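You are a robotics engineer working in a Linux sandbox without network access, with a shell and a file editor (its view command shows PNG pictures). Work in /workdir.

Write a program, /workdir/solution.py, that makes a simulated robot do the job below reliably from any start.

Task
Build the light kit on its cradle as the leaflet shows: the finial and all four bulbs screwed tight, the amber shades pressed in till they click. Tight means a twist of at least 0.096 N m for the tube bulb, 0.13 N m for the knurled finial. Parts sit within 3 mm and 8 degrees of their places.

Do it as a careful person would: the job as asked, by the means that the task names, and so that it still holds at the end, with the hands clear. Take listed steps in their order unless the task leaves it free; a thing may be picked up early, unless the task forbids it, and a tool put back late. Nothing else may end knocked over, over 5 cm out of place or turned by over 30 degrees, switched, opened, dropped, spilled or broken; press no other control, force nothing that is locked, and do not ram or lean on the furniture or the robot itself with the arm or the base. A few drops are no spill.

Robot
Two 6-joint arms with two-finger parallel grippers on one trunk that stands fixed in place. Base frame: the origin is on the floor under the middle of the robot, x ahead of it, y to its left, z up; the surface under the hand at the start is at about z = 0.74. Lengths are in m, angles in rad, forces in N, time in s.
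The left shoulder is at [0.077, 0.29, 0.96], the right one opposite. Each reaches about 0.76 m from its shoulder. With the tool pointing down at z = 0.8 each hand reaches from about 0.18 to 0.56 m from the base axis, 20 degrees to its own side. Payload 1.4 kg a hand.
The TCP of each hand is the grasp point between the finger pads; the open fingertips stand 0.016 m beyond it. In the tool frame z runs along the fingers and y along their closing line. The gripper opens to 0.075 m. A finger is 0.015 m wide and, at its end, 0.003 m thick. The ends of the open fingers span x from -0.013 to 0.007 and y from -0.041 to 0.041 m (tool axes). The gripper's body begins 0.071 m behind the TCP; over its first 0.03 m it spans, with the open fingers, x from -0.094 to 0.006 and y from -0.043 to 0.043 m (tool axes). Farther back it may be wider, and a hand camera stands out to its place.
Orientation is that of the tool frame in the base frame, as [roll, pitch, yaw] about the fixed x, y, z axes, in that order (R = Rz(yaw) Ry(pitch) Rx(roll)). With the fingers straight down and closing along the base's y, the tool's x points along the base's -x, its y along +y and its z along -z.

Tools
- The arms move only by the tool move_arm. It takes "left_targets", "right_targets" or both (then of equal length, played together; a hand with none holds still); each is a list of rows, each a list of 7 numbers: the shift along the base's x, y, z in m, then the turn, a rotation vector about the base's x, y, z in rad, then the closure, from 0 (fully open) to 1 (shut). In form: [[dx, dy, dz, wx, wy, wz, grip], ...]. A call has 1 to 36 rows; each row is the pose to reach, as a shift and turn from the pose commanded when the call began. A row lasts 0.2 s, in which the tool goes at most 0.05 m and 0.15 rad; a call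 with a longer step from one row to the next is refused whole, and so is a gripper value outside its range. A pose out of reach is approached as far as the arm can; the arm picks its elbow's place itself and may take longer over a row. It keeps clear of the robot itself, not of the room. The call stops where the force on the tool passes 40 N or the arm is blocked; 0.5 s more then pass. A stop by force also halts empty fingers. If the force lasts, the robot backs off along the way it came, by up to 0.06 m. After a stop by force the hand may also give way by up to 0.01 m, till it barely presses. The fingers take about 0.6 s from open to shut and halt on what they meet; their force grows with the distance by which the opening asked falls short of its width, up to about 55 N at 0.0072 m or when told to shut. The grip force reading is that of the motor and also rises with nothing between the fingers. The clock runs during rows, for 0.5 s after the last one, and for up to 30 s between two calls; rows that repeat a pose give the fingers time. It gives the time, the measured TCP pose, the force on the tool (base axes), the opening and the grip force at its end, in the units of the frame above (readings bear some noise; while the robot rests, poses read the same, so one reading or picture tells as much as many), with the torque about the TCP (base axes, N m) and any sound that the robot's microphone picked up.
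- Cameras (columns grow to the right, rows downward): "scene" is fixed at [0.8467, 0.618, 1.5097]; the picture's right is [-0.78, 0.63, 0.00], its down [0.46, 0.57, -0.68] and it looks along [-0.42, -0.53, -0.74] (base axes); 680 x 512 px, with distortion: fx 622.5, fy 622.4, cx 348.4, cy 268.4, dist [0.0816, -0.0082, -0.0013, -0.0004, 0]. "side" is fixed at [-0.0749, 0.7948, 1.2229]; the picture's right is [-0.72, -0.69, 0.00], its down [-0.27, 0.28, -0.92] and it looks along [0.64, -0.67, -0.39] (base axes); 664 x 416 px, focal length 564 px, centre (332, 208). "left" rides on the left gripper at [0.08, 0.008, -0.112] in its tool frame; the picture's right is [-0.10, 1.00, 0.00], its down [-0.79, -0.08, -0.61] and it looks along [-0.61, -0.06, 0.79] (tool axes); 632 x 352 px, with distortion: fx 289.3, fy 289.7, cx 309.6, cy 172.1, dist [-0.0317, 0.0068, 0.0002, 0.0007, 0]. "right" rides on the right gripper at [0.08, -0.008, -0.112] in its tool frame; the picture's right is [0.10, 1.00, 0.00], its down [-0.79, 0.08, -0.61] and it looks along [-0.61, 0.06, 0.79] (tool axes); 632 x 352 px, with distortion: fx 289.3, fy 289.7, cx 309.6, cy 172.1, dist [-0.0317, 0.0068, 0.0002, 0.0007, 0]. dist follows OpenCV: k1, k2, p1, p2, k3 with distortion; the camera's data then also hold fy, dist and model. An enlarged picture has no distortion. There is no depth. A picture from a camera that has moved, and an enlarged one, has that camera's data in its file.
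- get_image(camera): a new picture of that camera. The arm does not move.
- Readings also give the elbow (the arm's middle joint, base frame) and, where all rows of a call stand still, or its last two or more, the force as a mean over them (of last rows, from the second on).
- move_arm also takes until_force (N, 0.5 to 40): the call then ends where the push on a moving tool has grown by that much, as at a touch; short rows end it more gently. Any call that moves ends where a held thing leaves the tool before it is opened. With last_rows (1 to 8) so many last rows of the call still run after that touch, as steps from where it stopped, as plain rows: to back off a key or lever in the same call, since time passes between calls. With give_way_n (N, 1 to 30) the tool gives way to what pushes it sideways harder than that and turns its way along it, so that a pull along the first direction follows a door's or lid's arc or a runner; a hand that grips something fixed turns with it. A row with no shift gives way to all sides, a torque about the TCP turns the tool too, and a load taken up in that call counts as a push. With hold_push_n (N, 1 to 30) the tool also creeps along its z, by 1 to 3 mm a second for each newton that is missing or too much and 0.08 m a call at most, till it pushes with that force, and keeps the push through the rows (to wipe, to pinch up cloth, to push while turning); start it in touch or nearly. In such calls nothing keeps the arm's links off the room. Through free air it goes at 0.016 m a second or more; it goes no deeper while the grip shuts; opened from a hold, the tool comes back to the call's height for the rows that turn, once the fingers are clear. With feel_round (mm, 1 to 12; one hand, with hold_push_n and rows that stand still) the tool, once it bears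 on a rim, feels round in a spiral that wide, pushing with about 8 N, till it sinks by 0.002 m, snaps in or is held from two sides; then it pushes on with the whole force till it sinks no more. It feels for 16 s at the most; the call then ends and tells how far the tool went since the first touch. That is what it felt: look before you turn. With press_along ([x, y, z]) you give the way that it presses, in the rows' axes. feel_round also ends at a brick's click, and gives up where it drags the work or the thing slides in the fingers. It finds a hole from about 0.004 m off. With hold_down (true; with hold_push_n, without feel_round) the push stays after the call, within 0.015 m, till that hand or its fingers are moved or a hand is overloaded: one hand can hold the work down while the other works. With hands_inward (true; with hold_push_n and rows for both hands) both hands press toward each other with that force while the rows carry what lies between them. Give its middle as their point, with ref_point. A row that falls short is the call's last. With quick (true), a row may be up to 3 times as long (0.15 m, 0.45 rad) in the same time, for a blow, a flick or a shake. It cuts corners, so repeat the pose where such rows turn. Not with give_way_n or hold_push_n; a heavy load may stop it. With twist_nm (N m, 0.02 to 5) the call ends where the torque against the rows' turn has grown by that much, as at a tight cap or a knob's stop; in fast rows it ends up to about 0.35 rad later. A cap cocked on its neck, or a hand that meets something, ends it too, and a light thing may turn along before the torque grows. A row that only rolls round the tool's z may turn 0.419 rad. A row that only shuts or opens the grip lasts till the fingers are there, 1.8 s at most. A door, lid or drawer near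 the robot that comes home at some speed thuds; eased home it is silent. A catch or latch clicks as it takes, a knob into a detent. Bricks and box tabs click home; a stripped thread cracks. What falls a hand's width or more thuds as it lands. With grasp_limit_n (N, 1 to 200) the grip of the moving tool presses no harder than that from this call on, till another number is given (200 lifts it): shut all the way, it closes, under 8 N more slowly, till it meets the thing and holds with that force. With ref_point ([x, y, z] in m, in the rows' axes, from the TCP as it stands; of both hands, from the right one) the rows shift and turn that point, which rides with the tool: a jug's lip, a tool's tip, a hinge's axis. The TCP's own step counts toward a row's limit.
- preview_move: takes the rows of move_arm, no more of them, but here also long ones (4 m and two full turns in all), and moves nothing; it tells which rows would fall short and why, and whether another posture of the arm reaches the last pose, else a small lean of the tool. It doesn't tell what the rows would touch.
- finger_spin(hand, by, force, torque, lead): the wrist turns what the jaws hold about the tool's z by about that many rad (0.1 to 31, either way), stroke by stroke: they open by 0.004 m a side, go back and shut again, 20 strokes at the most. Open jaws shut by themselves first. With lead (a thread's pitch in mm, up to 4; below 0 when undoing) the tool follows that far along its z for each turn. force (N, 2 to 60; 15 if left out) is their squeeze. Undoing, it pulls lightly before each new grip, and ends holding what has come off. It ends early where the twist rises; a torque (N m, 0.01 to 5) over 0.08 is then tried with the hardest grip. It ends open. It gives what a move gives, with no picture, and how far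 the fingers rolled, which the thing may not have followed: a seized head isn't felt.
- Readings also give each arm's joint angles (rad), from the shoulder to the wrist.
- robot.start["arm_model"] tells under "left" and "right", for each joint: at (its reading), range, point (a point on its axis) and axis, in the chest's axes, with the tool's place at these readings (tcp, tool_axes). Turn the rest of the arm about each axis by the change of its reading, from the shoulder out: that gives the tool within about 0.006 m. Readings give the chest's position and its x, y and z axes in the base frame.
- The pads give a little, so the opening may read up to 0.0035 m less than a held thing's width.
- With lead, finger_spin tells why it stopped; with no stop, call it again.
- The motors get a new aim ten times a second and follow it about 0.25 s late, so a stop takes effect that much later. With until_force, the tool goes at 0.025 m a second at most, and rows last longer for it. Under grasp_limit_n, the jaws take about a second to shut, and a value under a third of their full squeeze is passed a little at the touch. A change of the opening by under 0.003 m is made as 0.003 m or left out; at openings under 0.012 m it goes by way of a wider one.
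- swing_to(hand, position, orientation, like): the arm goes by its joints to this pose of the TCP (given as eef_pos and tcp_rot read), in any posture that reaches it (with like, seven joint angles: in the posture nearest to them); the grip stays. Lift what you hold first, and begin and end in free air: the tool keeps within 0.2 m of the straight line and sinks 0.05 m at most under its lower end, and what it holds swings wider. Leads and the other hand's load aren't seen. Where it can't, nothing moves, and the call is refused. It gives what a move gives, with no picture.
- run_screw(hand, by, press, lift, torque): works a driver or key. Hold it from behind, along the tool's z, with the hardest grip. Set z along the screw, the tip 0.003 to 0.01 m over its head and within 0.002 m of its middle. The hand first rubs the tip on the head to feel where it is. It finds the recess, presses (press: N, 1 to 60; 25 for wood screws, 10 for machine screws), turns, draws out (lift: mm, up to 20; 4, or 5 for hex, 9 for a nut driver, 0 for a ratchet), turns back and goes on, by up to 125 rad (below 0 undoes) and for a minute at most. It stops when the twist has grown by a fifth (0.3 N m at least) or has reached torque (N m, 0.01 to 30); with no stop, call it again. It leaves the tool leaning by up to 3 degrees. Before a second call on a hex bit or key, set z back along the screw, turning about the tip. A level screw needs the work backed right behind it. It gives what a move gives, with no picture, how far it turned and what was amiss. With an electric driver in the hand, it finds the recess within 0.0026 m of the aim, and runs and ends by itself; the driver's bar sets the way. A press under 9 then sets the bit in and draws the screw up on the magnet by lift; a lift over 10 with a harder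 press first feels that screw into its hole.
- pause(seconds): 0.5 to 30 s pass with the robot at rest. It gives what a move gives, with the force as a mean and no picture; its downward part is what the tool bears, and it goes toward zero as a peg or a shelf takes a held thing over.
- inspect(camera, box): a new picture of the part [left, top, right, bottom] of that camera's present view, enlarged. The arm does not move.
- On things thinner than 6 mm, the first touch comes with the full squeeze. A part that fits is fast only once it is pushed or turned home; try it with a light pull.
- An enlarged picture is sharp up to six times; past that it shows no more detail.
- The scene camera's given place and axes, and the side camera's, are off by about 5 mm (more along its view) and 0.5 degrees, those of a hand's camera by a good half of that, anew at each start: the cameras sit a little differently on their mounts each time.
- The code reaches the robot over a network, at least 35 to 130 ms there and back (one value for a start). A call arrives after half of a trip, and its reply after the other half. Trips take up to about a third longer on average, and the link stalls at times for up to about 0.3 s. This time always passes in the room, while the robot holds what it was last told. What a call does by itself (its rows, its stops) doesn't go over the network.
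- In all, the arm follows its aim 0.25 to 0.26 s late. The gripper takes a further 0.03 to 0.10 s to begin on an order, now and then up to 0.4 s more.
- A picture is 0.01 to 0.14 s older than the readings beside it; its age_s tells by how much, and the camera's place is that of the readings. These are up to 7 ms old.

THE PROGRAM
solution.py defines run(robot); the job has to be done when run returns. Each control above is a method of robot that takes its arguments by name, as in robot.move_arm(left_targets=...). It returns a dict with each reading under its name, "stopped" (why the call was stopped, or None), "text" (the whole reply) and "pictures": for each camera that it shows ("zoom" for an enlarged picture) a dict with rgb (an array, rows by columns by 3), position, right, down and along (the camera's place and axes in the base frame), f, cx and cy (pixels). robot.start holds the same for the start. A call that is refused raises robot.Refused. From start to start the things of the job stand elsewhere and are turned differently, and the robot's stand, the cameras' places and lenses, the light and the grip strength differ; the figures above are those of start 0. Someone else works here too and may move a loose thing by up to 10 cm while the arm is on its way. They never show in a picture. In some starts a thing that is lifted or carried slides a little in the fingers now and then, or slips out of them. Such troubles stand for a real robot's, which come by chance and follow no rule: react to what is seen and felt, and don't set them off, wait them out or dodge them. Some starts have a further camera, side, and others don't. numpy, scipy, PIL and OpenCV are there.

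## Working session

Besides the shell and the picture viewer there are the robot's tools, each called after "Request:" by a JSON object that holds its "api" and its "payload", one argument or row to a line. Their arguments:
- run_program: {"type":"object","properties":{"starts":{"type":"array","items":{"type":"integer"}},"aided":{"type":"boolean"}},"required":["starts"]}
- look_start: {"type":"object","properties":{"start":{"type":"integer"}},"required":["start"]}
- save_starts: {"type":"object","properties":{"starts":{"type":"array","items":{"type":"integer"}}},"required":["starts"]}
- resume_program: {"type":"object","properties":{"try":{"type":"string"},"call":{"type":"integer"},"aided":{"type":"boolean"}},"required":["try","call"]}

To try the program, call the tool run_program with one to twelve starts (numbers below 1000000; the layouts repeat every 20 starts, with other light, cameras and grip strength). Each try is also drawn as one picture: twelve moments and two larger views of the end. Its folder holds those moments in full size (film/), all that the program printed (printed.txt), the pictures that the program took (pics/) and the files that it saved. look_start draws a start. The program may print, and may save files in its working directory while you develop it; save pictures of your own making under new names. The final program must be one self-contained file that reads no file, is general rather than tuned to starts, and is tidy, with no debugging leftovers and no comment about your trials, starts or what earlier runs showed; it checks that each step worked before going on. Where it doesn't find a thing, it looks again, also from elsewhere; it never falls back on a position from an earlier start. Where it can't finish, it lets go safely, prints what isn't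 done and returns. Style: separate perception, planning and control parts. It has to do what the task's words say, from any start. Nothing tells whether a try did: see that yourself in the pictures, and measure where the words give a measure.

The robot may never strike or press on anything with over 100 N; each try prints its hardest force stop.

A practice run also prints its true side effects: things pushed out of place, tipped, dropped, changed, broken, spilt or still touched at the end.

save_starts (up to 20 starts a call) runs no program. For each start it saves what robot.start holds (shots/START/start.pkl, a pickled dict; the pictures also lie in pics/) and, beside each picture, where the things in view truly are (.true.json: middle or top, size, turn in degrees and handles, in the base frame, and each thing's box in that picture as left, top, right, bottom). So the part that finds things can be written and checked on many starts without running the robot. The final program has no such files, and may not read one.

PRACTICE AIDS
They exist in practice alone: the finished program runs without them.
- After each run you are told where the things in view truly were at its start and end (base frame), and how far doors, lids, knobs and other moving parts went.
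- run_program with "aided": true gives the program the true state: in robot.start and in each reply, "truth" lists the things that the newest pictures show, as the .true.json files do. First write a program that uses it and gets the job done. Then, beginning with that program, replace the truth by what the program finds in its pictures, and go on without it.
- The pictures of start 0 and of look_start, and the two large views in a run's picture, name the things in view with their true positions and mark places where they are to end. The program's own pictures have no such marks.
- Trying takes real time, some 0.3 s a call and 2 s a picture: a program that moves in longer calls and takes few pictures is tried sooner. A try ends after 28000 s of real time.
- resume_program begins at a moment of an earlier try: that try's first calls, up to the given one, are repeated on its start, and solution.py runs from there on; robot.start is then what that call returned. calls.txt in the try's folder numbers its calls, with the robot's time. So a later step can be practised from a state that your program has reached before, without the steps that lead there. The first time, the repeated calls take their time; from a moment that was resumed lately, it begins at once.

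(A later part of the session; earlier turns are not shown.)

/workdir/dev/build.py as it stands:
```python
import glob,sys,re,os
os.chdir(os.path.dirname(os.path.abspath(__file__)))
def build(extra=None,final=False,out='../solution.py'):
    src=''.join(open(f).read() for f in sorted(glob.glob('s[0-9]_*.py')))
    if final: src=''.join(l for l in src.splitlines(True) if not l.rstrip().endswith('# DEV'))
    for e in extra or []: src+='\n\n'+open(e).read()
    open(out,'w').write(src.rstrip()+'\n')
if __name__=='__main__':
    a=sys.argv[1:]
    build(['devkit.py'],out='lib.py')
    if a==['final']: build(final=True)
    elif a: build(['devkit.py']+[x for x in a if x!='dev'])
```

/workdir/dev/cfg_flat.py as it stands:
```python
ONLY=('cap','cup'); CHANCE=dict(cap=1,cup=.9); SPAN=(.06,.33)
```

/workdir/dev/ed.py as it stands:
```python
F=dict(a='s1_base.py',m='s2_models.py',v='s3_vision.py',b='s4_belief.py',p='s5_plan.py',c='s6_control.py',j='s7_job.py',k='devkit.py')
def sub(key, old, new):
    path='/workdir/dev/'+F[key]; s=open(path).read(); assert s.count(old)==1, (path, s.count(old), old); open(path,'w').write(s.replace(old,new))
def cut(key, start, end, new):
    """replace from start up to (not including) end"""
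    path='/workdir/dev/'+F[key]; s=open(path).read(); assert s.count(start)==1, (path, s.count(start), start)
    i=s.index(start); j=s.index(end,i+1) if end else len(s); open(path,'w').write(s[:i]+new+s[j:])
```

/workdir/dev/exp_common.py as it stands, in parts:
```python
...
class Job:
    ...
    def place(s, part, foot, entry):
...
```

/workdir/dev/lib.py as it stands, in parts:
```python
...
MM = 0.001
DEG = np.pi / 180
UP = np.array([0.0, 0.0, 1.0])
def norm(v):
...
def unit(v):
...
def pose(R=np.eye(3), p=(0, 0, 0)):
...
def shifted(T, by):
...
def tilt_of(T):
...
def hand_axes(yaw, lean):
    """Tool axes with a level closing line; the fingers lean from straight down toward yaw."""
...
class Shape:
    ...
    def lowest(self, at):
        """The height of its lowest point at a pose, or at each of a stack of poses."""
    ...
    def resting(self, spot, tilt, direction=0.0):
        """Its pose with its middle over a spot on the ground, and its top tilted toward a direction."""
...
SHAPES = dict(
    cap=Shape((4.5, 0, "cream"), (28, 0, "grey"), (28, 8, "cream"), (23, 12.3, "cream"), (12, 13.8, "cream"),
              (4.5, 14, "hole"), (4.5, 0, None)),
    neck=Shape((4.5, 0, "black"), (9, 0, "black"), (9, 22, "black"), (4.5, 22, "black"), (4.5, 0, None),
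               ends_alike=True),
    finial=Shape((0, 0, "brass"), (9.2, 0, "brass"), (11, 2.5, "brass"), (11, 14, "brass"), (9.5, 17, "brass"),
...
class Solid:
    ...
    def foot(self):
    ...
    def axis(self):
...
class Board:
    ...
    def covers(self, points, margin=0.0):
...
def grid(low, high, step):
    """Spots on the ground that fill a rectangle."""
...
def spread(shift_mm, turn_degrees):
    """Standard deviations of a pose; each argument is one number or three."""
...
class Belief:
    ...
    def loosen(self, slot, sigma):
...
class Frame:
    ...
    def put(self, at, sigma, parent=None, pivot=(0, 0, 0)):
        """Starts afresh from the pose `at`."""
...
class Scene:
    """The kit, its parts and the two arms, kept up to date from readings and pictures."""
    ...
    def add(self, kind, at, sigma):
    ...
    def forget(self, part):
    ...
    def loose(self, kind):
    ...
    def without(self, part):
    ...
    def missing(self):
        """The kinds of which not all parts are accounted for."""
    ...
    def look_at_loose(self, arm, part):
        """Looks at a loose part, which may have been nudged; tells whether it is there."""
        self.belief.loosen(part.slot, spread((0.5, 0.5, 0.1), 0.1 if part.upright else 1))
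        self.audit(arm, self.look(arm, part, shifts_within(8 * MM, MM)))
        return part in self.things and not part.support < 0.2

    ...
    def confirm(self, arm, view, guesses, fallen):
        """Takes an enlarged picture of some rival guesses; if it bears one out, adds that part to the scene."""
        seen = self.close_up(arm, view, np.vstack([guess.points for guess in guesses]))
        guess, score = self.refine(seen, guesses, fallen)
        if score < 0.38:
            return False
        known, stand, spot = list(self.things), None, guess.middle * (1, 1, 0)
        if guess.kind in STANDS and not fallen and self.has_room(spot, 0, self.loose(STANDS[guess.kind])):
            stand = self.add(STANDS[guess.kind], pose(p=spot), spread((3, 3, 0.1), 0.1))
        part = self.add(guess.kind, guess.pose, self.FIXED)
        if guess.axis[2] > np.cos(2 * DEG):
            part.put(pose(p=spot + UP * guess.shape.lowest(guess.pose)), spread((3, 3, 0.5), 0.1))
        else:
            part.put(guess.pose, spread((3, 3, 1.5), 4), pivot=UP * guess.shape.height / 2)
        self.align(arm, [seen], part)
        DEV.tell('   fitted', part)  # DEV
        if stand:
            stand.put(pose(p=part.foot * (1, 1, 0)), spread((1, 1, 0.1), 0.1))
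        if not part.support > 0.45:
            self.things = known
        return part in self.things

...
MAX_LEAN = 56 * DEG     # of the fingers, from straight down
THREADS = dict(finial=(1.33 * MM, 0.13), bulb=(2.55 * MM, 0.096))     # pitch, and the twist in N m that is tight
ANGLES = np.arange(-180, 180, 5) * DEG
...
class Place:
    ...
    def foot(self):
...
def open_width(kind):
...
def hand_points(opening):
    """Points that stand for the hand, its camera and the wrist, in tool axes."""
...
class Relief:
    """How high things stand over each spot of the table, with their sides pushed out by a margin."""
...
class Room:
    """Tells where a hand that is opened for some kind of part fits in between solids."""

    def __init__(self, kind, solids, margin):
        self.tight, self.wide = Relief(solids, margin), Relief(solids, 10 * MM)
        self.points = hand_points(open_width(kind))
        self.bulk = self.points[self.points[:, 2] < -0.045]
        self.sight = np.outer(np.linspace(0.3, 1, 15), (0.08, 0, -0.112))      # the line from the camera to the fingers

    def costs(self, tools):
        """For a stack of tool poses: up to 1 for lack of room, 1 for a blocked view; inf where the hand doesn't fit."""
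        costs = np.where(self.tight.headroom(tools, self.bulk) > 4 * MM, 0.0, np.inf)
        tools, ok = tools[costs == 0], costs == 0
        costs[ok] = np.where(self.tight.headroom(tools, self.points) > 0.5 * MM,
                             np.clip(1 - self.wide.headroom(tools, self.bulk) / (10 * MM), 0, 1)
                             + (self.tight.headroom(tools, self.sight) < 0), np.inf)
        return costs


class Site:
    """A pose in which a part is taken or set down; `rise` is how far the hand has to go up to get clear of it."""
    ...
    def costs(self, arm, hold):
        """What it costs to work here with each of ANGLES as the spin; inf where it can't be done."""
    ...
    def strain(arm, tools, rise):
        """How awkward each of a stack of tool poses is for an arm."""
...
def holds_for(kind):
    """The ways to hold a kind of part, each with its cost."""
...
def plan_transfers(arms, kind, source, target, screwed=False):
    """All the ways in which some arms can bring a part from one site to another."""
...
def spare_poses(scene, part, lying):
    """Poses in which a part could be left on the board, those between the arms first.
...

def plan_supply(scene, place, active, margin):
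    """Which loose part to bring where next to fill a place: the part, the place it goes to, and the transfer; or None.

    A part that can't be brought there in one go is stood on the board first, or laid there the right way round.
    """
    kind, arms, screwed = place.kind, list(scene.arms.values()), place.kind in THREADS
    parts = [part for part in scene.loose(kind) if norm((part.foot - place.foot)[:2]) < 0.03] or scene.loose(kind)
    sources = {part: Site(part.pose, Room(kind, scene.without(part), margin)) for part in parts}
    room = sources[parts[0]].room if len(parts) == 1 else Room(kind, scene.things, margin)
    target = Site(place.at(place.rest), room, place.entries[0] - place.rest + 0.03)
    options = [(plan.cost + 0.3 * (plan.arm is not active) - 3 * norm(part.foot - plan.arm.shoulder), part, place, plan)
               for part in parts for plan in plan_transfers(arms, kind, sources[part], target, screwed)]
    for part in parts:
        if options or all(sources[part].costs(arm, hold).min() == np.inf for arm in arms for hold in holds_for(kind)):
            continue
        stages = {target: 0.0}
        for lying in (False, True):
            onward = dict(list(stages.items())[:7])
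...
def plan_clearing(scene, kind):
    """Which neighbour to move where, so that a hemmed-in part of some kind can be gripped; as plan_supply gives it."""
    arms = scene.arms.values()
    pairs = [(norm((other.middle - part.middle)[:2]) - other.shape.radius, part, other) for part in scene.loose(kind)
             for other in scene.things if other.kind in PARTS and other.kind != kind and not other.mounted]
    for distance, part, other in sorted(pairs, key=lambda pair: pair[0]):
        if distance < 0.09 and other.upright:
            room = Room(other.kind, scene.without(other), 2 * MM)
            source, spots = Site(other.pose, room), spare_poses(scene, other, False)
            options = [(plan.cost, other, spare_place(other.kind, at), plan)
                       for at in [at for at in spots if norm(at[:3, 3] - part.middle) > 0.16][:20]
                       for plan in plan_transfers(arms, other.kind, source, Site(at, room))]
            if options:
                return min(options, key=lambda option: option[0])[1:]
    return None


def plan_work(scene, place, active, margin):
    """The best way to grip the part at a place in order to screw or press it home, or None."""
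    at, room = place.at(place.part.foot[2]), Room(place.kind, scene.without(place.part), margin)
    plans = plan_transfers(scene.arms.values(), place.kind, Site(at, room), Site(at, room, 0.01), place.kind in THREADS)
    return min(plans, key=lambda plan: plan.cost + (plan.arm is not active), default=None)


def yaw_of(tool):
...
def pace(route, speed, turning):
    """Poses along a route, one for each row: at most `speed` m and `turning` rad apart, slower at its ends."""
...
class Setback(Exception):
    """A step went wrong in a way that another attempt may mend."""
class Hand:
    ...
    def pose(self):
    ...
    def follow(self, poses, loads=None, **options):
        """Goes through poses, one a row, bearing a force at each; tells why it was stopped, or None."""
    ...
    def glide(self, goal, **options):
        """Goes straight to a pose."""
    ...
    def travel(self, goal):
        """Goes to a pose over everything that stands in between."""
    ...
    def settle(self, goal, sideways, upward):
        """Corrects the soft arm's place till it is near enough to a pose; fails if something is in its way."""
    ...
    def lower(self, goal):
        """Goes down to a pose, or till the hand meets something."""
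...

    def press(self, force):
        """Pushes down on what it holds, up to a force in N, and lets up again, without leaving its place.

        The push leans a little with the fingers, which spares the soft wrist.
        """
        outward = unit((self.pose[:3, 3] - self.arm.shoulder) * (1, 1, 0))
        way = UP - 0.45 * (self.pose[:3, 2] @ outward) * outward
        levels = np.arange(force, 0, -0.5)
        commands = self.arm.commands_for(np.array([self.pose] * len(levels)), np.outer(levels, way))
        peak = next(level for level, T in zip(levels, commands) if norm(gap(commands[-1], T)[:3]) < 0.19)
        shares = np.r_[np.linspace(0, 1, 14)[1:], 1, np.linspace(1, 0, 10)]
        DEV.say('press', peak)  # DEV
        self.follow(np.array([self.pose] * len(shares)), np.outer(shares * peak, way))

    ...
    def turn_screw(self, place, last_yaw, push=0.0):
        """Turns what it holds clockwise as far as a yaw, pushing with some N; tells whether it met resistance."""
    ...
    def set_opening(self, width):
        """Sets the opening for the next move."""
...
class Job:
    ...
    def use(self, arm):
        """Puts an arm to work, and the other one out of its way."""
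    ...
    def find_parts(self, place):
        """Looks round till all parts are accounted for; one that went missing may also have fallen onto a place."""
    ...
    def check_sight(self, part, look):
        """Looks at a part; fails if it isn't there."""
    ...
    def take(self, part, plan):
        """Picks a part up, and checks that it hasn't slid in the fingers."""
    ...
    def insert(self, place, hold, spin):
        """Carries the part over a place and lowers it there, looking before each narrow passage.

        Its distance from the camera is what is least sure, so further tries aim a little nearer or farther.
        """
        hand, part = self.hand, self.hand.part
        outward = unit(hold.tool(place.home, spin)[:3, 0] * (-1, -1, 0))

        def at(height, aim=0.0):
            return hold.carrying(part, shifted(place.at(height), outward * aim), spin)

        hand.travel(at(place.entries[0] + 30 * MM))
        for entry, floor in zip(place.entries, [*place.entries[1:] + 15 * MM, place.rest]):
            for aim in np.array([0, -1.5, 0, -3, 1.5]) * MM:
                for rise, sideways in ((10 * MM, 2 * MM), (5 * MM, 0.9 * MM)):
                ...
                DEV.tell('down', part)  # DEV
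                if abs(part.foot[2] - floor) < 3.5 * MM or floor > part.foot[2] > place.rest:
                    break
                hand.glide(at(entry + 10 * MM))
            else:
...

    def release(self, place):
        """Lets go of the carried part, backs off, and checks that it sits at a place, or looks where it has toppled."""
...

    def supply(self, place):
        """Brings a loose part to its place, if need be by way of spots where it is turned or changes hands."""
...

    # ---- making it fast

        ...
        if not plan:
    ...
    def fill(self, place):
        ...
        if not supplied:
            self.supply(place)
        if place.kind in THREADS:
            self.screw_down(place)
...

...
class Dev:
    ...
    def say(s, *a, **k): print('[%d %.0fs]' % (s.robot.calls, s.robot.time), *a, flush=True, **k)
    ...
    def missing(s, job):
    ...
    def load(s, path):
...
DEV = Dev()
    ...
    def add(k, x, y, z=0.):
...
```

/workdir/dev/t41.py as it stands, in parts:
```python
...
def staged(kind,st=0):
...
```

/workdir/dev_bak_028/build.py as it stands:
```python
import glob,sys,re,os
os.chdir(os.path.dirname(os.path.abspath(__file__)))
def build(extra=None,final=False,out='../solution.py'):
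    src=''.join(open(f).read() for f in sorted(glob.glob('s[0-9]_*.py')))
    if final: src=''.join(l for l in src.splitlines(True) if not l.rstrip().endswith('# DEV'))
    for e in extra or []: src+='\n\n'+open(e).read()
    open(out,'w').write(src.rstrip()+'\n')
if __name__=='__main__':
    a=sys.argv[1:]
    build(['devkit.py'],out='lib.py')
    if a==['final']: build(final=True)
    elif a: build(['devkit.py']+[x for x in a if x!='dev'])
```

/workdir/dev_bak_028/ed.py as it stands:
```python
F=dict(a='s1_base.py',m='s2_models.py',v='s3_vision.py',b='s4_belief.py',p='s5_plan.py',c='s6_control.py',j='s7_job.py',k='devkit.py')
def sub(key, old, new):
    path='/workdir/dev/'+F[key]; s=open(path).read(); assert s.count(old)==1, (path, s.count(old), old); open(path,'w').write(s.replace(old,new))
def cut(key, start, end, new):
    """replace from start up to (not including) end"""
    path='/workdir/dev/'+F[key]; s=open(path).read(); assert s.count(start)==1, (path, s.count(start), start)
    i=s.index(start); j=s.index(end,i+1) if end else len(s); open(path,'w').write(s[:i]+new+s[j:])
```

```bash
cd /workdir; grep -v "rival\|lean \|checkpoint" runs/029_start70/log.txt | sed -n '/DROP cap/,/onto the board/p' | sed -E 's/ T \[[^]]*\]//' | cut -c1-200 | head -50; echo; grep -v "rival\|lean \|checkpoint" runs/029_start76/log.txt | sed -n '/DROP near right/,/within reach/p' | sed -E 's/ T \[[^]]*\]//' | cut -c1-200 | head -40
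```

```text
[64 69s] DROP cap [-15.   3. 129.]
[65 73s] heard 
Setback: injected
[71 78s]    fitted #33 cap [-115.8  -18.1   14.2] tilt [ 0.01 -0.01 -1.  ] sup 0.92
[71 78s] missing []
[71 78s] PLAN board[-138.   11.   27.][0.8 0.5 0.3] left [-116.  -18.][ 0.01 -0.01 -1.  ] c4.81 h5 l-130 b13 -17/51 -150/-55 [-180. -180.]
[73 89s] JUMP cap 0.32>0.20 [-4.  2.  0.  0.  0.  0.]
[74 89s] seen #34 cap [-116.3  -18.2   14.5] tilt [-0. -0. -1.] sup 0.73
[78 93s] seen #35 cap [-116.   -18.2   14.2] tilt [-0. -0. -1.] sup 0.70
[78 93s] line [  2.18  -0.82   0.81  -5.99 -12.85   1.  ]
[83 99s] held #36 cap [-118.5  -17.7   49. ] tilt [-0.01  0.01 -1.  ] sup 0.87
[95 115s] over #38 cap [-138.6   11.5   33.5] tilt [0.84 0.48 0.27] sup 0.59
[96 116s] l 2 rows [-144.2     9.65   40.59] F [-0.2 -1.4 -0.2] w 53.6 g 17 {'until_force': 4} stopped in row 2 (left hand): the force on the tool changed by as much as was asked; the commanded pose n
[96 116s] down #38 cap [-139.    12.9   33.6] tilt [0.83 0.48 0.27] sup 0.59
[108 125s] unsettled [ 0.18  0.3  -2.36 -7.54 10.81  3.31] [ -0.99  -4.76 -13.87  -3.47  46.57 -15.61]
[108 125s] over #40 cap [-136.8   11.3   34.5] tilt [0.84 0.48 0.27] sup 0.60
[109 126s] l 2 rows [-142.33    8.59   42.38] F [-0.9 -0.2 -0.1] w 53.6 g 17 {'until_force': 4} stopped in row 2 (left hand): the force on the tool changed by as much as was asked; the commanded pose 
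[109 126s] down #40 cap [-137.    11.7   35.5] tilt [0.83 0.48 0.28] sup 0.60
[117 131s] over #42 cap [-137.4   11.2   34.3] tilt [0.83 0.49 0.26] sup 0.59
[118 132s] l 2 rows [-142.89    8.48   40.99] F [ 0.4 -1.9 -1.2] w 53.6 g 17 {'until_force': 4} stopped in row 1 (left hand): the force on the tool changed by as much as was asked; the commanded pose 
[118 132s] down #42 cap [-137.6   11.5   34.1] tilt [0.83 0.49 0.26] sup 0.59
[130 141s] unsettled [-0.71 -0.27 -3.84 -1.34 16.31 -4.53] [ -4.89  -2.98 -26.42  13.79  88.88 -27.91]
[130 141s] over #44 cap [-134.6   12.6   36. ] tilt [0.83 0.49 0.27] sup 0.59
[131 142s] l 2 rows [-141.37    9.87   45.89] F [-0.6 -0.8 -1. ] w 53.6 g 17 {'until_force': 4} stopped in row 2 (left hand): the force on the tool changed by as much as was asked; the commanded pose 
[131 142s] down #44 cap [-136.    13.1   39.2] tilt [0.82 0.49 0.29] sup 0.59
[142 150s] over #46 cap [-139.4   10.9   33.1] tilt [0.83 0.48 0.27] sup 0.58
[143 151s] l 2 rows [-145.06    8.23   39.98] F [-0.7 -1.2  0.8] w 53.6 g 16 {'until_force': 4} stopped in row 2 (left hand): the force on the tool changed by as much as was asked; the commanded pose 
[143 151s] down #46 cap [-139.9   11.3   33.2] tilt [0.83 0.48 0.27] sup 0.58
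Setback: the cap doesn't go down onto the board

[284 330s] DROP near right cup [ -66. -110.  113.]
[285 335s] heard thud
Setback: injected
[291 339s] look 80 right 668 pts 0.66 cup0.22
[291 339s]    fitted #80 cup [ -58.5 -141.6    0.1] tilt [-0. -0.] sup 0.71
[291 339s] missing []
[291 339s] PLAN board[   5. -259.   13.][ 0.  0. -1.] right [  -4. -130.][ 0.  0. -1.] c2.95 h5 l-155 b12 51/25 50/25 [-105.  -45.]
[293 363s] JUMP cup 0.48>0.40 [3. 0. 0. 0. 0. 0.]
[294 363s] seen #81 cup [  -0.3 -129.    10.9] tilt [ 0.    0.02 -1.  ] sup 0.85
[298 367s] seen #82 cup [  -0.2 -128.6   11.1] tilt [ 0.    0.01 -1.  ] sup 0.52
[298 367s] line [ -1.15   0.98  -1.79 -16.28   2.43  -1.76]
[305 374s] look 83 right 1306 pts 0.60 cup0.06
[305 374s] held #83 cup [  -5.2 -131.6   37.3] tilt [-0.01  0.   -1.  ] sup 0.83
[308 377s] look 84 right 949 pts 0.73 cup0.23
[314 382s] look 85 right 907 pts 0.69 cup0.22
[315 384s] over #85 cup [   5.1 -258.1   19.4] tilt [-0. -0. -1.] sup 0.80
[316 385s] r 2 rows [   5.8  -260.13   17.36] F [ 0.2 -0.4 -0.4] w 56.4 g 16 {'until_force': 4} stopped in row 2 (right hand): the force on the tool changed by as much as was asked; the commanded pose
[316 385s] down #85 cup [   8.3 -257.2   11.5] tilt [ 0.01  0.   -1.  ] sup 0.80
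[321 390s]    fitted #87 cup [   8.4 -258.    11.4] tilt [ 0.01  0.   -1.  ] sup 0.98
[321 390s] missing []
Setback: no cup is within reach
```

```bash
cd /workdir/dev; ls ../runs/029_start76/ck*; cat > t63.py <<'E'
from dry import *
job=DEV.load(sys.argv[1]); sc=job.scene; place=job.todo[0]; print(place.name,[(t.kind,(t.foot*1000).round(),t.axis.round(2)) for t in sc.loose(place.kind)],sc.missing())
for x,y,z,tilt in eval(sys.argv[2]):
    sc.add(place.kind,SHAPES[place.kind].resting(np.array([x,y,z])*MM,tilt*DEG),Scene.FIXED)
part=sc.loose(place.kind)[0]; room=Room(place.kind,sc.without(part),MM); src=Site(part.pose,room)
for a in sc.arms.values():
    print(a.name,[(round(h.height*1000),round(h.lean/DEG)) for h in holds_for(place.kind) if src.costs(a,h).min()<np.inf])
P=spare_poses(sc,part,True); print(len(P))
import collections; n=collections.Counter(); ex={}
for at in P:
    s=Site(at,room)
    for a in sc.arms.values():
        for h in holds_for(place.kind):
            if abs(h.lean)>120*DEG and abs(abs(h.lean)-tilt_of(at))<MAX_LEAN and s.costs(a,h).min()<np.inf: k=(a.name,round(tilt_of(at)/DEG),round(h.lean/DEG)); n[k]+=1; ex[k]=(at[:2,3]*1000).round()
for k in sorted(n):
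    if k[1]<100: print(k,n[k],ex[k])
E
python3 t63.py ../runs/029_start76/ck0321.pkl "[(8,-258,0,180),(-64,-143,0,0)]"
```

```text
../runs/029_start76/ck0087.pkl
../runs/029_start76/ck0120.pkl
../runs/029_start76/ck0134.pkl
../runs/029_start76/ck0175.pkl
../runs/029_start76/ck0208.pkl
../runs/029_start76/ck0269.pkl
../runs/029_start76/ck0286.pkl
../runs/029_start76/ck0322.pkl
../runs/029_start76/ck0329.pkl
../runs/029_start76/ck0336.pkl
../runs/029_start76/ck0343.pkl
../runs/029_start76/ck0355.pkl
../runs/029_start76/ck0361.pkl
../runs/029_start76/ck0367.pkl
../runs/029_start76/ck0373.pkl
../runs/029_start76/ck0379.pklTraceback (most recent call last):
  File "/workdir/dev/t63.py", line 2, in <module>
    job=DEV.load(sys.argv[1]); sc=job.scene; place=job.todo[0]; print(place.name,[(t.kind,(t.foot*1000).round(),t.axis.round(2)) for t in sc.loose(place.kind)],sc.missing())
  File "/workdir/dev/lib.py", line 2279, in load
    obj, calls, s.n = U(open(path, 'rb')).load()
                        ~~~~^^^^^^^^^^^^
FileNotFoundError: [Errno 2] No such file or directory: '../runs/029_start76/ck0321.pkl'
```

```bash
cd /workdir/dev; python3 t63.py ../runs/029_start76/ck0322.pkl "[(8,-258,0,180),(-64,-143,0,0)]"; grep "PLAN" ../runs/029_start*/log.txt | grep "0. *-1. *\] c" | cut -c18-170
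```

```text
near right cup [] ['cup']
left []
right [(8, -180), (8, -175), (8, -165), (8, 170), (8, 175), (5, -180), (5, -175), (5, -165), (5, -160), (5, -155), (5, -150), (5, -145), (5, -140), (5, -135), (5, 145), (5, 150), (5, 155), (5, 160), (5, 165), (5, 170), (5, 175)]
3426
('left', 70, 125) 28 [-99.  30.]
('left', 75, -130) 1 [-137.   12.]
('left', 75, 125) 80 [-97.  32.]
('left', 80, -135) 1 [-135.   13.]
('left', 80, -130) 3 [-143.   21.]
('left', 80, 125) 89 [-95.   9.]
('right', 70, 125) 17 [-99.  30.]
('right', 75, -130) 9 [  45. -278.]
('right', 75, -125) 12 [  45. -278.]
('right', 75, 125) 379 [ 103. -308.]
('right', 80, -135) 8 [  45. -276.]
('right', 80, -130) 43 [  77. -339.]
('right', 80, -125) 90 [  77. -339.]
('right', 80, 125) 403 [ 105. -307.]
68/log.txt:[270 312s] PLAN board[  25. -276.   29.][0.  1.  0.2] right [  11. -145.][ 0.  0. -1.] c4.09 h5 l-135 b13 64/45 -90/-55 [-180. -180.]
69/log.txt:[97 106s] PLAN board[-96. -30.  28.][ 0.9 -0.5  0.2] left [-179.  -21.][-0. -0. -1.] c2.44 h5 l135 b14 -135/-45 -30/55 [-10.  10.]
69/log.txt:[131 150s] PLAN board[-96. -30.  28.][ 0.9 -0.5  0.2] left [-179.  -24.][-0. -0. -1.] c2.50 h5 l135 b14 -139/-45 -30/55 [-10.  10.]
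70/log.txt:[71 78s] PLAN board[-138.   11.   27.][0.8 0.5 0.3] left [-116.  -18.][ 0.01 -0.01 -1.  ] c4.81 h5 l-130 b13 -17/51 -150/-55 [-180. -180.]
70/log.txt:[163 174s] PLAN board[-138.   11.   27.][0.8 0.5 0.3] left [-111.  -19.][ 0. -0. -1.] c4.66 h5 l-130 b13 -25/50 -150/-55 [-180. -180.]
70/log.txt:[252 268s] PLAN board[-138.   11.   27.][0.8 0.5 0.3] left [-108.  -21.][ 0. -0. -1.] c4.66 h5 l-130 b13 -25/50 -150/-55 [-180. -180.]
70/log.txt:[333 352s] PLAN board[-138.   11.   27.][0.8 0.5 0.3] left [-104.  -23.][ 0. -0. -1.] c4.66 h5 l-130 b13 -24/50 -150/-55 [-180. -180.]
76/log.txt:[291 339s] PLAN board[   5. -259.   13.][ 0.  0. -1.] right [  -4. -130.][ 0.  0. -1.] c2.95 h5 l-155 b12 51/25 50/25 [-105.  -45.]
```

```bash
cd /workdir/dev; grep -n "def grid" -A8 s3_vision.py; grep -n "class Board" -A32 s3_vision.py; grep -n "class Solid" -A40 s3_vision.py; grep -n "def rest_poses" -A14 s3_vision.py
```

```text
397:def grid(low, high, step):
398-    """Spots on the ground that fill a rectangle."""
399-    x, y = (np.arange(a + step / 2, b, step) for a, b in zip(low, high))
400-    return np.stack(np.meshgrid(x, y, 0.0), -1).reshape(-1, 3)
401-
402-
403-def shifts_within(reach, step):
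404-    """A stack of level shifts."""
405-    return pose(p=grid([-reach - step / 2] * 2, [reach + step / 2] * 2, step))
113:class Board:
114-    """The blue board that carries the cradle; its pose is that of the kit."""
115-    kind = "board"
116-
117-    def __init__(self, at):
118-        self.pose = at
119-
120-    def contour(self, view, spacing):
121-        points, tangents = [], []
122-        for a, b in zip(BOARD, np.roll(BOARD, -1, axis=0)):
123-            share = np.linspace(0.02, 0.98, int(norm(b - a) / 0.012))[:, None]
124-            points.append(np.c_[a + share * (b - a), 0 * share])
125-            tangents.append(np.tile(np.r_[unit(b - a), 0], (len(share), 1)))
126-        return carry(self.pose, np.vstack(points)), np.vstack(tangents) @ self.pose[:3, :3].T
127-
128-    def covers(self, points, margin=0.0):
129-        local = carry(inv(self.pose), points)[..., :2]
130-        return ((local > BOARD.min(0) - margin) & (local < BOARD.max(0) + margin)).all(-1)
131-
132-    def level(self, spots):
133-        """The height of what lies under some spots."""
134-        return np.where(self.covers(spots), 0, TABLE)
135-
136-
137-def ground_points(eye, rays, board):
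138-    """Where rays meet the level of the board."""
139-    return eye + rays * (board.pose[2, 3] - eye[2]) / np.minimum(rays[:, 2:], -1e-6)
140-
141-
142-def paint_rays(eye, rays, solids, board):
143-    """Distance to the first opaque solid, the colour to expect, and how sure that is, from -2 to 2."""
144-    ground = ground_points(eye, rays, board)
145-    colour = np.where(board.covers(ground)[:, None], COLOURS["board"], COLOURS["table"])
59:class Solid:
60-    """A shape at a pose."""
61-
62-    def __init__(self, kind, at):
63-        self.kind, self.shape, self.pose = kind, SHAPES[kind], at
64-
65-    @property
66-    def foot(self):
67-        return self.pose[:3, 3]
68-
69-    @property
70-    def axis(self):
71-        return self.pose[:3, 2]
72-
73-    @property
74-    def middle(self):
75-        return self.foot + self.axis * self.shape.height / 2
76-
77-    @property
78-    def upright(self):
79-        return self.axis[2] > 0.99
80-
81-    @property
82-    def bound(self):
83-        return np.hypot(self.shape.radius, self.shape.height / 2)
84-
85-    @property
86-    def points(self):
87-        """Points on the rings of its profile."""
88-        around = np.arange(16) * np.pi / 8
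89-        return carry(self.pose, np.vstack([np.c_[r * np.cos(around), r * np.sin(around), z + 0 * around]
90-                                           for r, z in zip(self.shape.r, self.shape.z)]))
91-
92-    def contour(self, view, spacing):
93-        """Outline points and tangents, about `spacing` pixels apart."""
94-        step = spacing * norm(self.middle - view.eye) / view.f[0]
95-        points, tangents = self.shape.contour(carry(inv(self.pose), view.eye), step)
96-        return carry(self.pose, points), tangents @ self.pose[:3, :3].T
97-
98-    def trace(self, eye, rays):
99-        """Where rays enter the solid: their indices, distances (per band) and the colours met first."""
408:def rest_poses(kind, fallen):
409-    """The poses in which a kind of part can be found over the origin; only the upright one unless it has fallen."""
410-    shape, upright = SHAPES[kind], pose(p=UP * HOLDER_FLOOR * (kind == "bulb"))
411-    directions = range(96, 270 if shape.ends_alike else 456, 12)
412-    lying = [shape.resting(0 * UP, np.pi / 2, a * DEG) for a in directions]
413-    return [upright] + fallen * (lying + [shape.resting(0 * UP, np.pi)] * (kind in ("cap", "cup", "shade")))
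414-
415-
416-def scan(view, mask, strange, kind, rests, region, ground):
417-    """Poses within a rectangle, and how well the view shows a thing of some kind in each.
418-
419-    The thing has to stand out in the picture `strange`. The function `ground` tells the height under spots.
420-    """
421-    tile, step = 0.06, (2.5 if len(rests) == 1 or SHAPES[kind].radius < 0.015 else 4) * MM
422-    poses, scores, offsets = [np.eye(4)[None]], [[0]], grid([-tile / 2] * 2, [tile / 2] * 2, step)
```

```bash
cd /workdir/dev; cat > /tmp/e4.py <<'E'
from ed import *
# ---- perception
sub('b','''        if guess.axis[2] > np.cos(2 * DEG):
            part.put(pose(p=spot + UP * guess.shape.lowest(guess.pose)), spread((3, 3, 0.5), 0.1))
''','''        if abs(guess.axis[2]) > np.cos(2 * DEG):
            ground = spot + UP * guess.shape.lowest(guess.pose)
            part.put(guess.shape.resting(ground, np.pi * (guess.axis[2] < 0)), spread((3, 3, 0.5), 0.1))
''')
sub('b','''        self.belief.loosen(part.slot, spread((0.5, 0.5, 0.1), 0.1 if part.upright else 1))
''','''        self.belief.loosen(part.slot, spread((0.5, 0.5, 0.1), 0.1 if part.level else 1))
''')
sub('v','''    @property
    def bound(self):
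''','''    @property
    def level(self):
        """Whether it is upright or upside down."""
        return abs(self.axis[2]) > 0.99

    @property
    def bound(self):
''')
# ---- planning
sub('p','''    """Tells where a hand that is opened for some kind of part fits in between solids."""

    def __init__(self, kind, solids, margin):
        self.tight, self.wide = Relief(solids, margin), Relief(solids, 10 * MM)
        self.points = hand_points(open_width(kind))
''','''    """Tells where a hand with some opening fits in between solids."""

    def __init__(self, opening, solids, margin):
        self.tight, self.wide = Relief(solids, margin), Relief(solids, 10 * MM)
        self.points = hand_points(opening)
''')
sub('p','''def plan_supply(scene, place, active, margin):''','''def source_site(scene, part, margin):
    """The site at which a loose part is taken; it can't lie lower than the ground, however it is seen."""
    sunk = max(scene.board.level(part.middle) - part.shape.lowest(part.pose), 0)
    return Site(shifted(part.pose, UP * min(sunk, 3 * MM)), Room(open_width(part.kind), scene.without(part), margin))


def plan_supply(scene, place, active, margin):''')
sub('p','''    sources = {part: Site(part.pose, Room(kind, scene.without(part), margin)) for part in parts}
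    room = sources[parts[0]].room if len(parts) == 1 else Room(kind, scene.things, margin)
''','''    sources = {part: source_site(scene, part, margin) for part in parts}
    room = sources[parts[0]].room if len(parts) == 1 else Room(open_width(kind), scene.things, margin)
''')
sub('p','''            room = Room(other.kind, scene.without(other), 2 * MM)
            source, spots = Site(other.pose, room), spare_poses(scene, other, False)
''','''            source, spots = source_site(scene, other, 2 * MM), spare_poses(scene, other, False)
''')
sub('p','''plan_transfers(arms, other.kind, source, Site(at, room))]''','''plan_transfers(arms, other.kind, source, Site(at, source.room))]''')
sub('p','''Room(place.kind, scene.without(place.part), margin)''','''Room(open_width(place.kind), scene.without(place.part), margin)''')
sub('p','''def plan_work(scene,''','''def plan_drag(scene, part, wanted):
    """How shut fingers can drag a flat part into the open, if it has less room round it than is wanted.

    Gives the arm, the tool's pose as it touches the part, and the way to go; or None.
    """
    room, ways = Room(0, scene.without(part), 2 * MM), grid((-0.09, -0.09), (0.09, 0.09), 0.01)
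    cell = room.tight.cell((part.middle + np.linspace(0, ways, 15))[..., :2])
    free = cv2.distanceTransform(np.uint8(room.tight.top < 5 * MM), cv2.DIST_L2, 5)[cell[..., 0], cell[..., 1]]
    free = free * MM - part.shape.radius
    gains = np.minimum(free[-1], 0.035) - free[0] - 0.1 * norm(ways)
    gains *= (free[0] < wanted) & (free > np.minimum(free[0], 0) - MM).all(0) & scene.board.covers(part.middle + ways, -0.03)
    for way in ways[np.argsort(-gains)[:min(np.count_nonzero(gains > 5 * MM), 30)]]:
        tip, options = part.middle * (1, 1, 0) + 0.6 * part.shape.radius * unit(way) + UP * 7 * MM, []
        for arm, lean in itertools.product(scene.arms.values(), np.arange(0, 46, 5) * DEG):
            axes = hand_axes(ANGLES, lean)
            tools = [pose(axes, tip - 16 * MM * axes[..., 2] + share * way) for share in (0, 0.3, 0.6, 1)]
            costs = sum(Site.strain(arm, T, 0.04) + room.costs(T) for T in tools)
            options.append((costs.min(), arm, tools[0][costs.argmin()], way))
        if min(option[0] for option in options) < np.inf:
            return min(options, key=lambda option: option[0])[1:]
    return None


def plan_work(scene,''')
# ---- control
sub('c','''    def press(self, force):''','''    def drag(self, way):
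        """Bears lightly on what lies under the fingertips, and draws it along."""
        self.lower(shifted(self.pose, -UP * (self.pose[2, 3] - 8 * MM)))
        self.follow(pace([self.pose, shifted(self.pose, way)], 0.006, 0.1), 4 * UP)
        self.glide(shifted(self.pose, UP * 40 * MM))

    def press(self, force):''')
# ---- job
sub('j','''                if abs(part.foot[2] - floor) < 3.5 * MM or floor > part.foot[2] > place.rest:
''','''                if place.rest - 3.5 * MM < part.foot[2] < floor + (3.5 if tilt_of(place.home) < 0.1 else 9) * MM:
''')
cut('j','''    def supply(self, place):''','''    # ---- making it fast''','''    def pull_out(self, kind, wanted):
        """Drags a flat part of some kind into the open, if one has less room than is wanted; tells whether it did."""
        for part in self.scene.loose(kind):
            lies_flat = part.shape.flat and part.level and abs(part.shape.lowest(part.pose)) < 3 * MM
            if lies_flat and (found := plan_drag(self.scene, part, wanted)):
                (arm, touch, way), planned = found, part.middle
                DEV.say('PLAN drag', arm.name, (part.middle * 1000).round(), way * 1000, 'yaw %.0f lean %.0f' % (yaw_of(touch) / DEG, np.arccos(-touch[2, 2]) / DEG))  # DEV
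                self.use(arm)
                self.hand.set_opening(0)
                self.hand.travel(shifted(touch, UP * 45 * MM))
                self.check_sight(part, self.scene.look_at_loose)
                self.hand.settle(shifted(touch, part.middle - planned + UP * 20 * MM), 2 * MM, 4 * MM)
                self.hand.drag(way)
                self.scene.forget(part)
                self.find_parts(self.todo[0])
                return True
        return False

    def next_move(self, place):
        """Finds, and if need be makes room for, the next move toward filling a place; as plan_supply gives it."""
        self.pull_out(place.kind, 2 * MM)
        for _ in range(3):
            for margin in (3 * MM, MM):
                if found := plan_supply(self.scene, place, self.hand.arm, margin):
                    return found
            if not self.pull_out(place.kind, 25 * MM):
                break
        if found := plan_clearing(self.scene, place.kind):
            return found
        for part in self.scene.loose(place.kind):
            self.scene.forget(part)
        raise Setback(f"no {place.kind} is within reach")

    def supply(self, place):
        """Brings a loose part to its place, if need be by way of spots where it is turned or changes hands."""
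        for _ in range(6):
            for part in self.scene.loose(place.kind):
                if part.upright and norm(part.foot - place.at(place.rest)[:3, 3]) < 3 * MM:
                    place.part, part.mounted = part, True
                    return
            part, goal, plan = self.next_move(place)
            DEV.plan(part, goal, plan)  # DEV
            self.use(plan.arm)
            self.take(part, plan)
            screwed = goal is place and place.kind in THREADS
            self.insert(goal, plan.hold, plan.sweep[1] if screwed else plan.put_spin)
            if screwed:
                self.hand.turn_screw(place, plan.sweep[0], push=2)
            self.release(goal)
        raise Setback(f"the {place.kind} didn't get to its place")

''')
E
PYTHONPATH=. python3 /tmp/e4.py; python3 build.py; grep -n "\.level" s*.py | cut -c1-140; grep -h "seen.* \(bulb\|finial\)" ../runs/027_start4[0-5]/log.txt | awk '{print $5,$6,$7,$8,$9}' | grep -v " [23]\.[0-9]\]\| -\?0\.[0-9 ]*\]" | head -0
```

```text
s4_belief.py:399:        self.belief.loosen(part.slot, spread((0.5, 0.5, 0.1), 0.1 if part.level else 1))
s4_belief.py:520:        guesses = Guesses({kind: scan(view, mask, strange, kind, rest_poses(kind, fallen), region, self.board.level)
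s5_plan.py:283:    sunk = max(scene.board.level(part.middle) - part.shape.lowest(part.pose), 0)
s7_job.py:162:            lies_flat = part.shape.flat and part.level and abs(part.shape.lowest(part.pose)) < 3 * MM
```

```bash
cd /workdir/dev; cat > /tmp/e5.py <<'E'
from ed import *
sub('v','''    def level(self):
        """Whether it is upright or upside down."""''','''    def plumb(self):
        """Whether it is upright or upside down."""''')
sub('b','0.1 if part.level else 1','0.1 if part.plumb else 1')
sub('j','part.shape.flat and part.level and','part.shape.flat and part.plumb and')
cut('j','''    def supply(self, place):''','''    # ---- making it fast''','''    def supply(self, place):
        """Brings a loose part to a place, if need be by way of spots where it is turned or changes hands; gives it."""
        for part in self.scene.loose(place.kind):
            if part.upright and norm(part.foot - place.at(place.rest)[:3, 3]) < 3 * MM:
                return part
        for _ in range(6):
            part, goal, plan = self.next_move(place)
            DEV.plan(part, goal, plan)  # DEV
            self.use(plan.arm)
            self.take(part, plan)
            screwed = goal is place and place.kind in THREADS
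            self.insert(goal, plan.hold, plan.sweep[1] if screwed else plan.put_spin)
            if screwed:
                self.hand.turn_screw(place, plan.sweep[0], push=2)
            self.release(goal)
            if goal is place:
                return part
        raise Setback(f"the {place.kind} didn't get to its place")

''')
sub('j','''            self.supply(place)
''','''            place.part = self.supply(place)
            place.part.mounted = True
''')
E
PYTHONPATH=. python3 /tmp/e5.py; python3 build.py; cat > t64.py <<'E'
from t41 import *
for kind,x,y,tilt in (('cap',-87,-7,0),('cap',-85,-10,0),('cap',118,-6,0),('cap',-96,33,0),('cap',-140,0,0),('cup',8,-86,0),('cup',-64,-143,0),('cup',42,-105,0),('cup',112,-5,180),('cup',11,-119,180),('cup',27,-134,180),('cup',100,-125,0),('cup',-90,0,180),('cup',0,90,0),('cup',-20,-180,0)):
    sc,place=staged(kind); part=sc.loose(kind)[0]
    part.put(part.shape.resting(np.array([x,y,0])*MM,tilt*DEG),Scene.FIXED); out=[]
    for wanted in (2*MM,25*MM):
        t=time.time(); f=plan_drag(sc,part,wanted)
        out.append('%s %s yaw %.0f lean %.0f %.1fs'%(f[0].name,(f[2]*1000).round(),yaw_of(f[1])/DEG,np.arccos(-f[1][2,2])/DEG,time.time()-t) if f else 'None %.1fs'%(time.time()-t))
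    if f: part.put(shifted(part.pose,f[2]),Scene.FIXED)
    hops,_=fill(sc,place,sc.arms['left'])
    print(kind,x,y,tilt,*out,''.join(h[0] for h in hops),sep=' | ',flush=True)
E
python3 t64.py
```

```text
cap | -87 | -7 | 0 | None 0.0s | left [-35.   5.   0.] yaw -10 lean 5 0.6s | c
cap | -85 | -10 | 0 | left [-35.  15.   0.] yaw -20 lean 10 0.6s | left [-35.  15.   0.] yaw -20 lean 10 0.6s | c
cap | 118 | -6 | 0 | None 1.7s | None 1.6s | N
cap | -96 | 33 | 0 | left [-25. -35.   0.] yaw -10 lean 5 0.5s | left [-25. -35.   0.] yaw -10 lean 5 0.5s | c
cap | -140 | 0 | 0 | None 0.0s | None 0.0s | c
cup | 8 | -86 | 0 | right [ -5. -55.   0.] yaw 70 lean 40 0.5s | right [ -5. -55.   0.] yaw 70 lean 40 0.5s | n
cup | -64 | -143 | 0 | None 0.0s | right [ 35. -15.   0.] yaw 10 lean 20 0.5s | n
cup | 42 | -105 | 0 | right [-25. -45.   0.] yaw 70 lean 45 0.5s | right [-25. -45.   0.] yaw 70 lean 45 0.5s | n
cup | 112 | -5 | 180 | None 0.0s | None 0.0s | N
cup | 11 | -119 | 180 | None 0.0s | right [ -5. -25.   0.] yaw 70 lean 35 0.5s | bn
cup | 27 | -134 | 180 | None 0.0s | right [-15. -15.   0.] yaw 60 lean 30 0.5s | bn
cup | 100 | -125 | 0 | right [-35. -45.   0.] yaw 40 lean 45 0.4s | right [-35. -45.   0.] yaw 40 lean 45 0.4s | bn
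cup | -90 | 0 | 180 | None 0.0s | left [-55.  -5.   0.] yaw -20 lean 10 0.5s | bn
cup | 0 | 90 | 0 | None 0.0s | left [ 5. 15.  0.] yaw 45 lean 35 0.3s | n
cup | -20 | -180 | 0 | None 0.0s | None 0.0s | n
```

```bash
cd /workdir/dev; python3 build.py dev cfg_flat.py cfg_drop2.py
```

```text
(no output)
```

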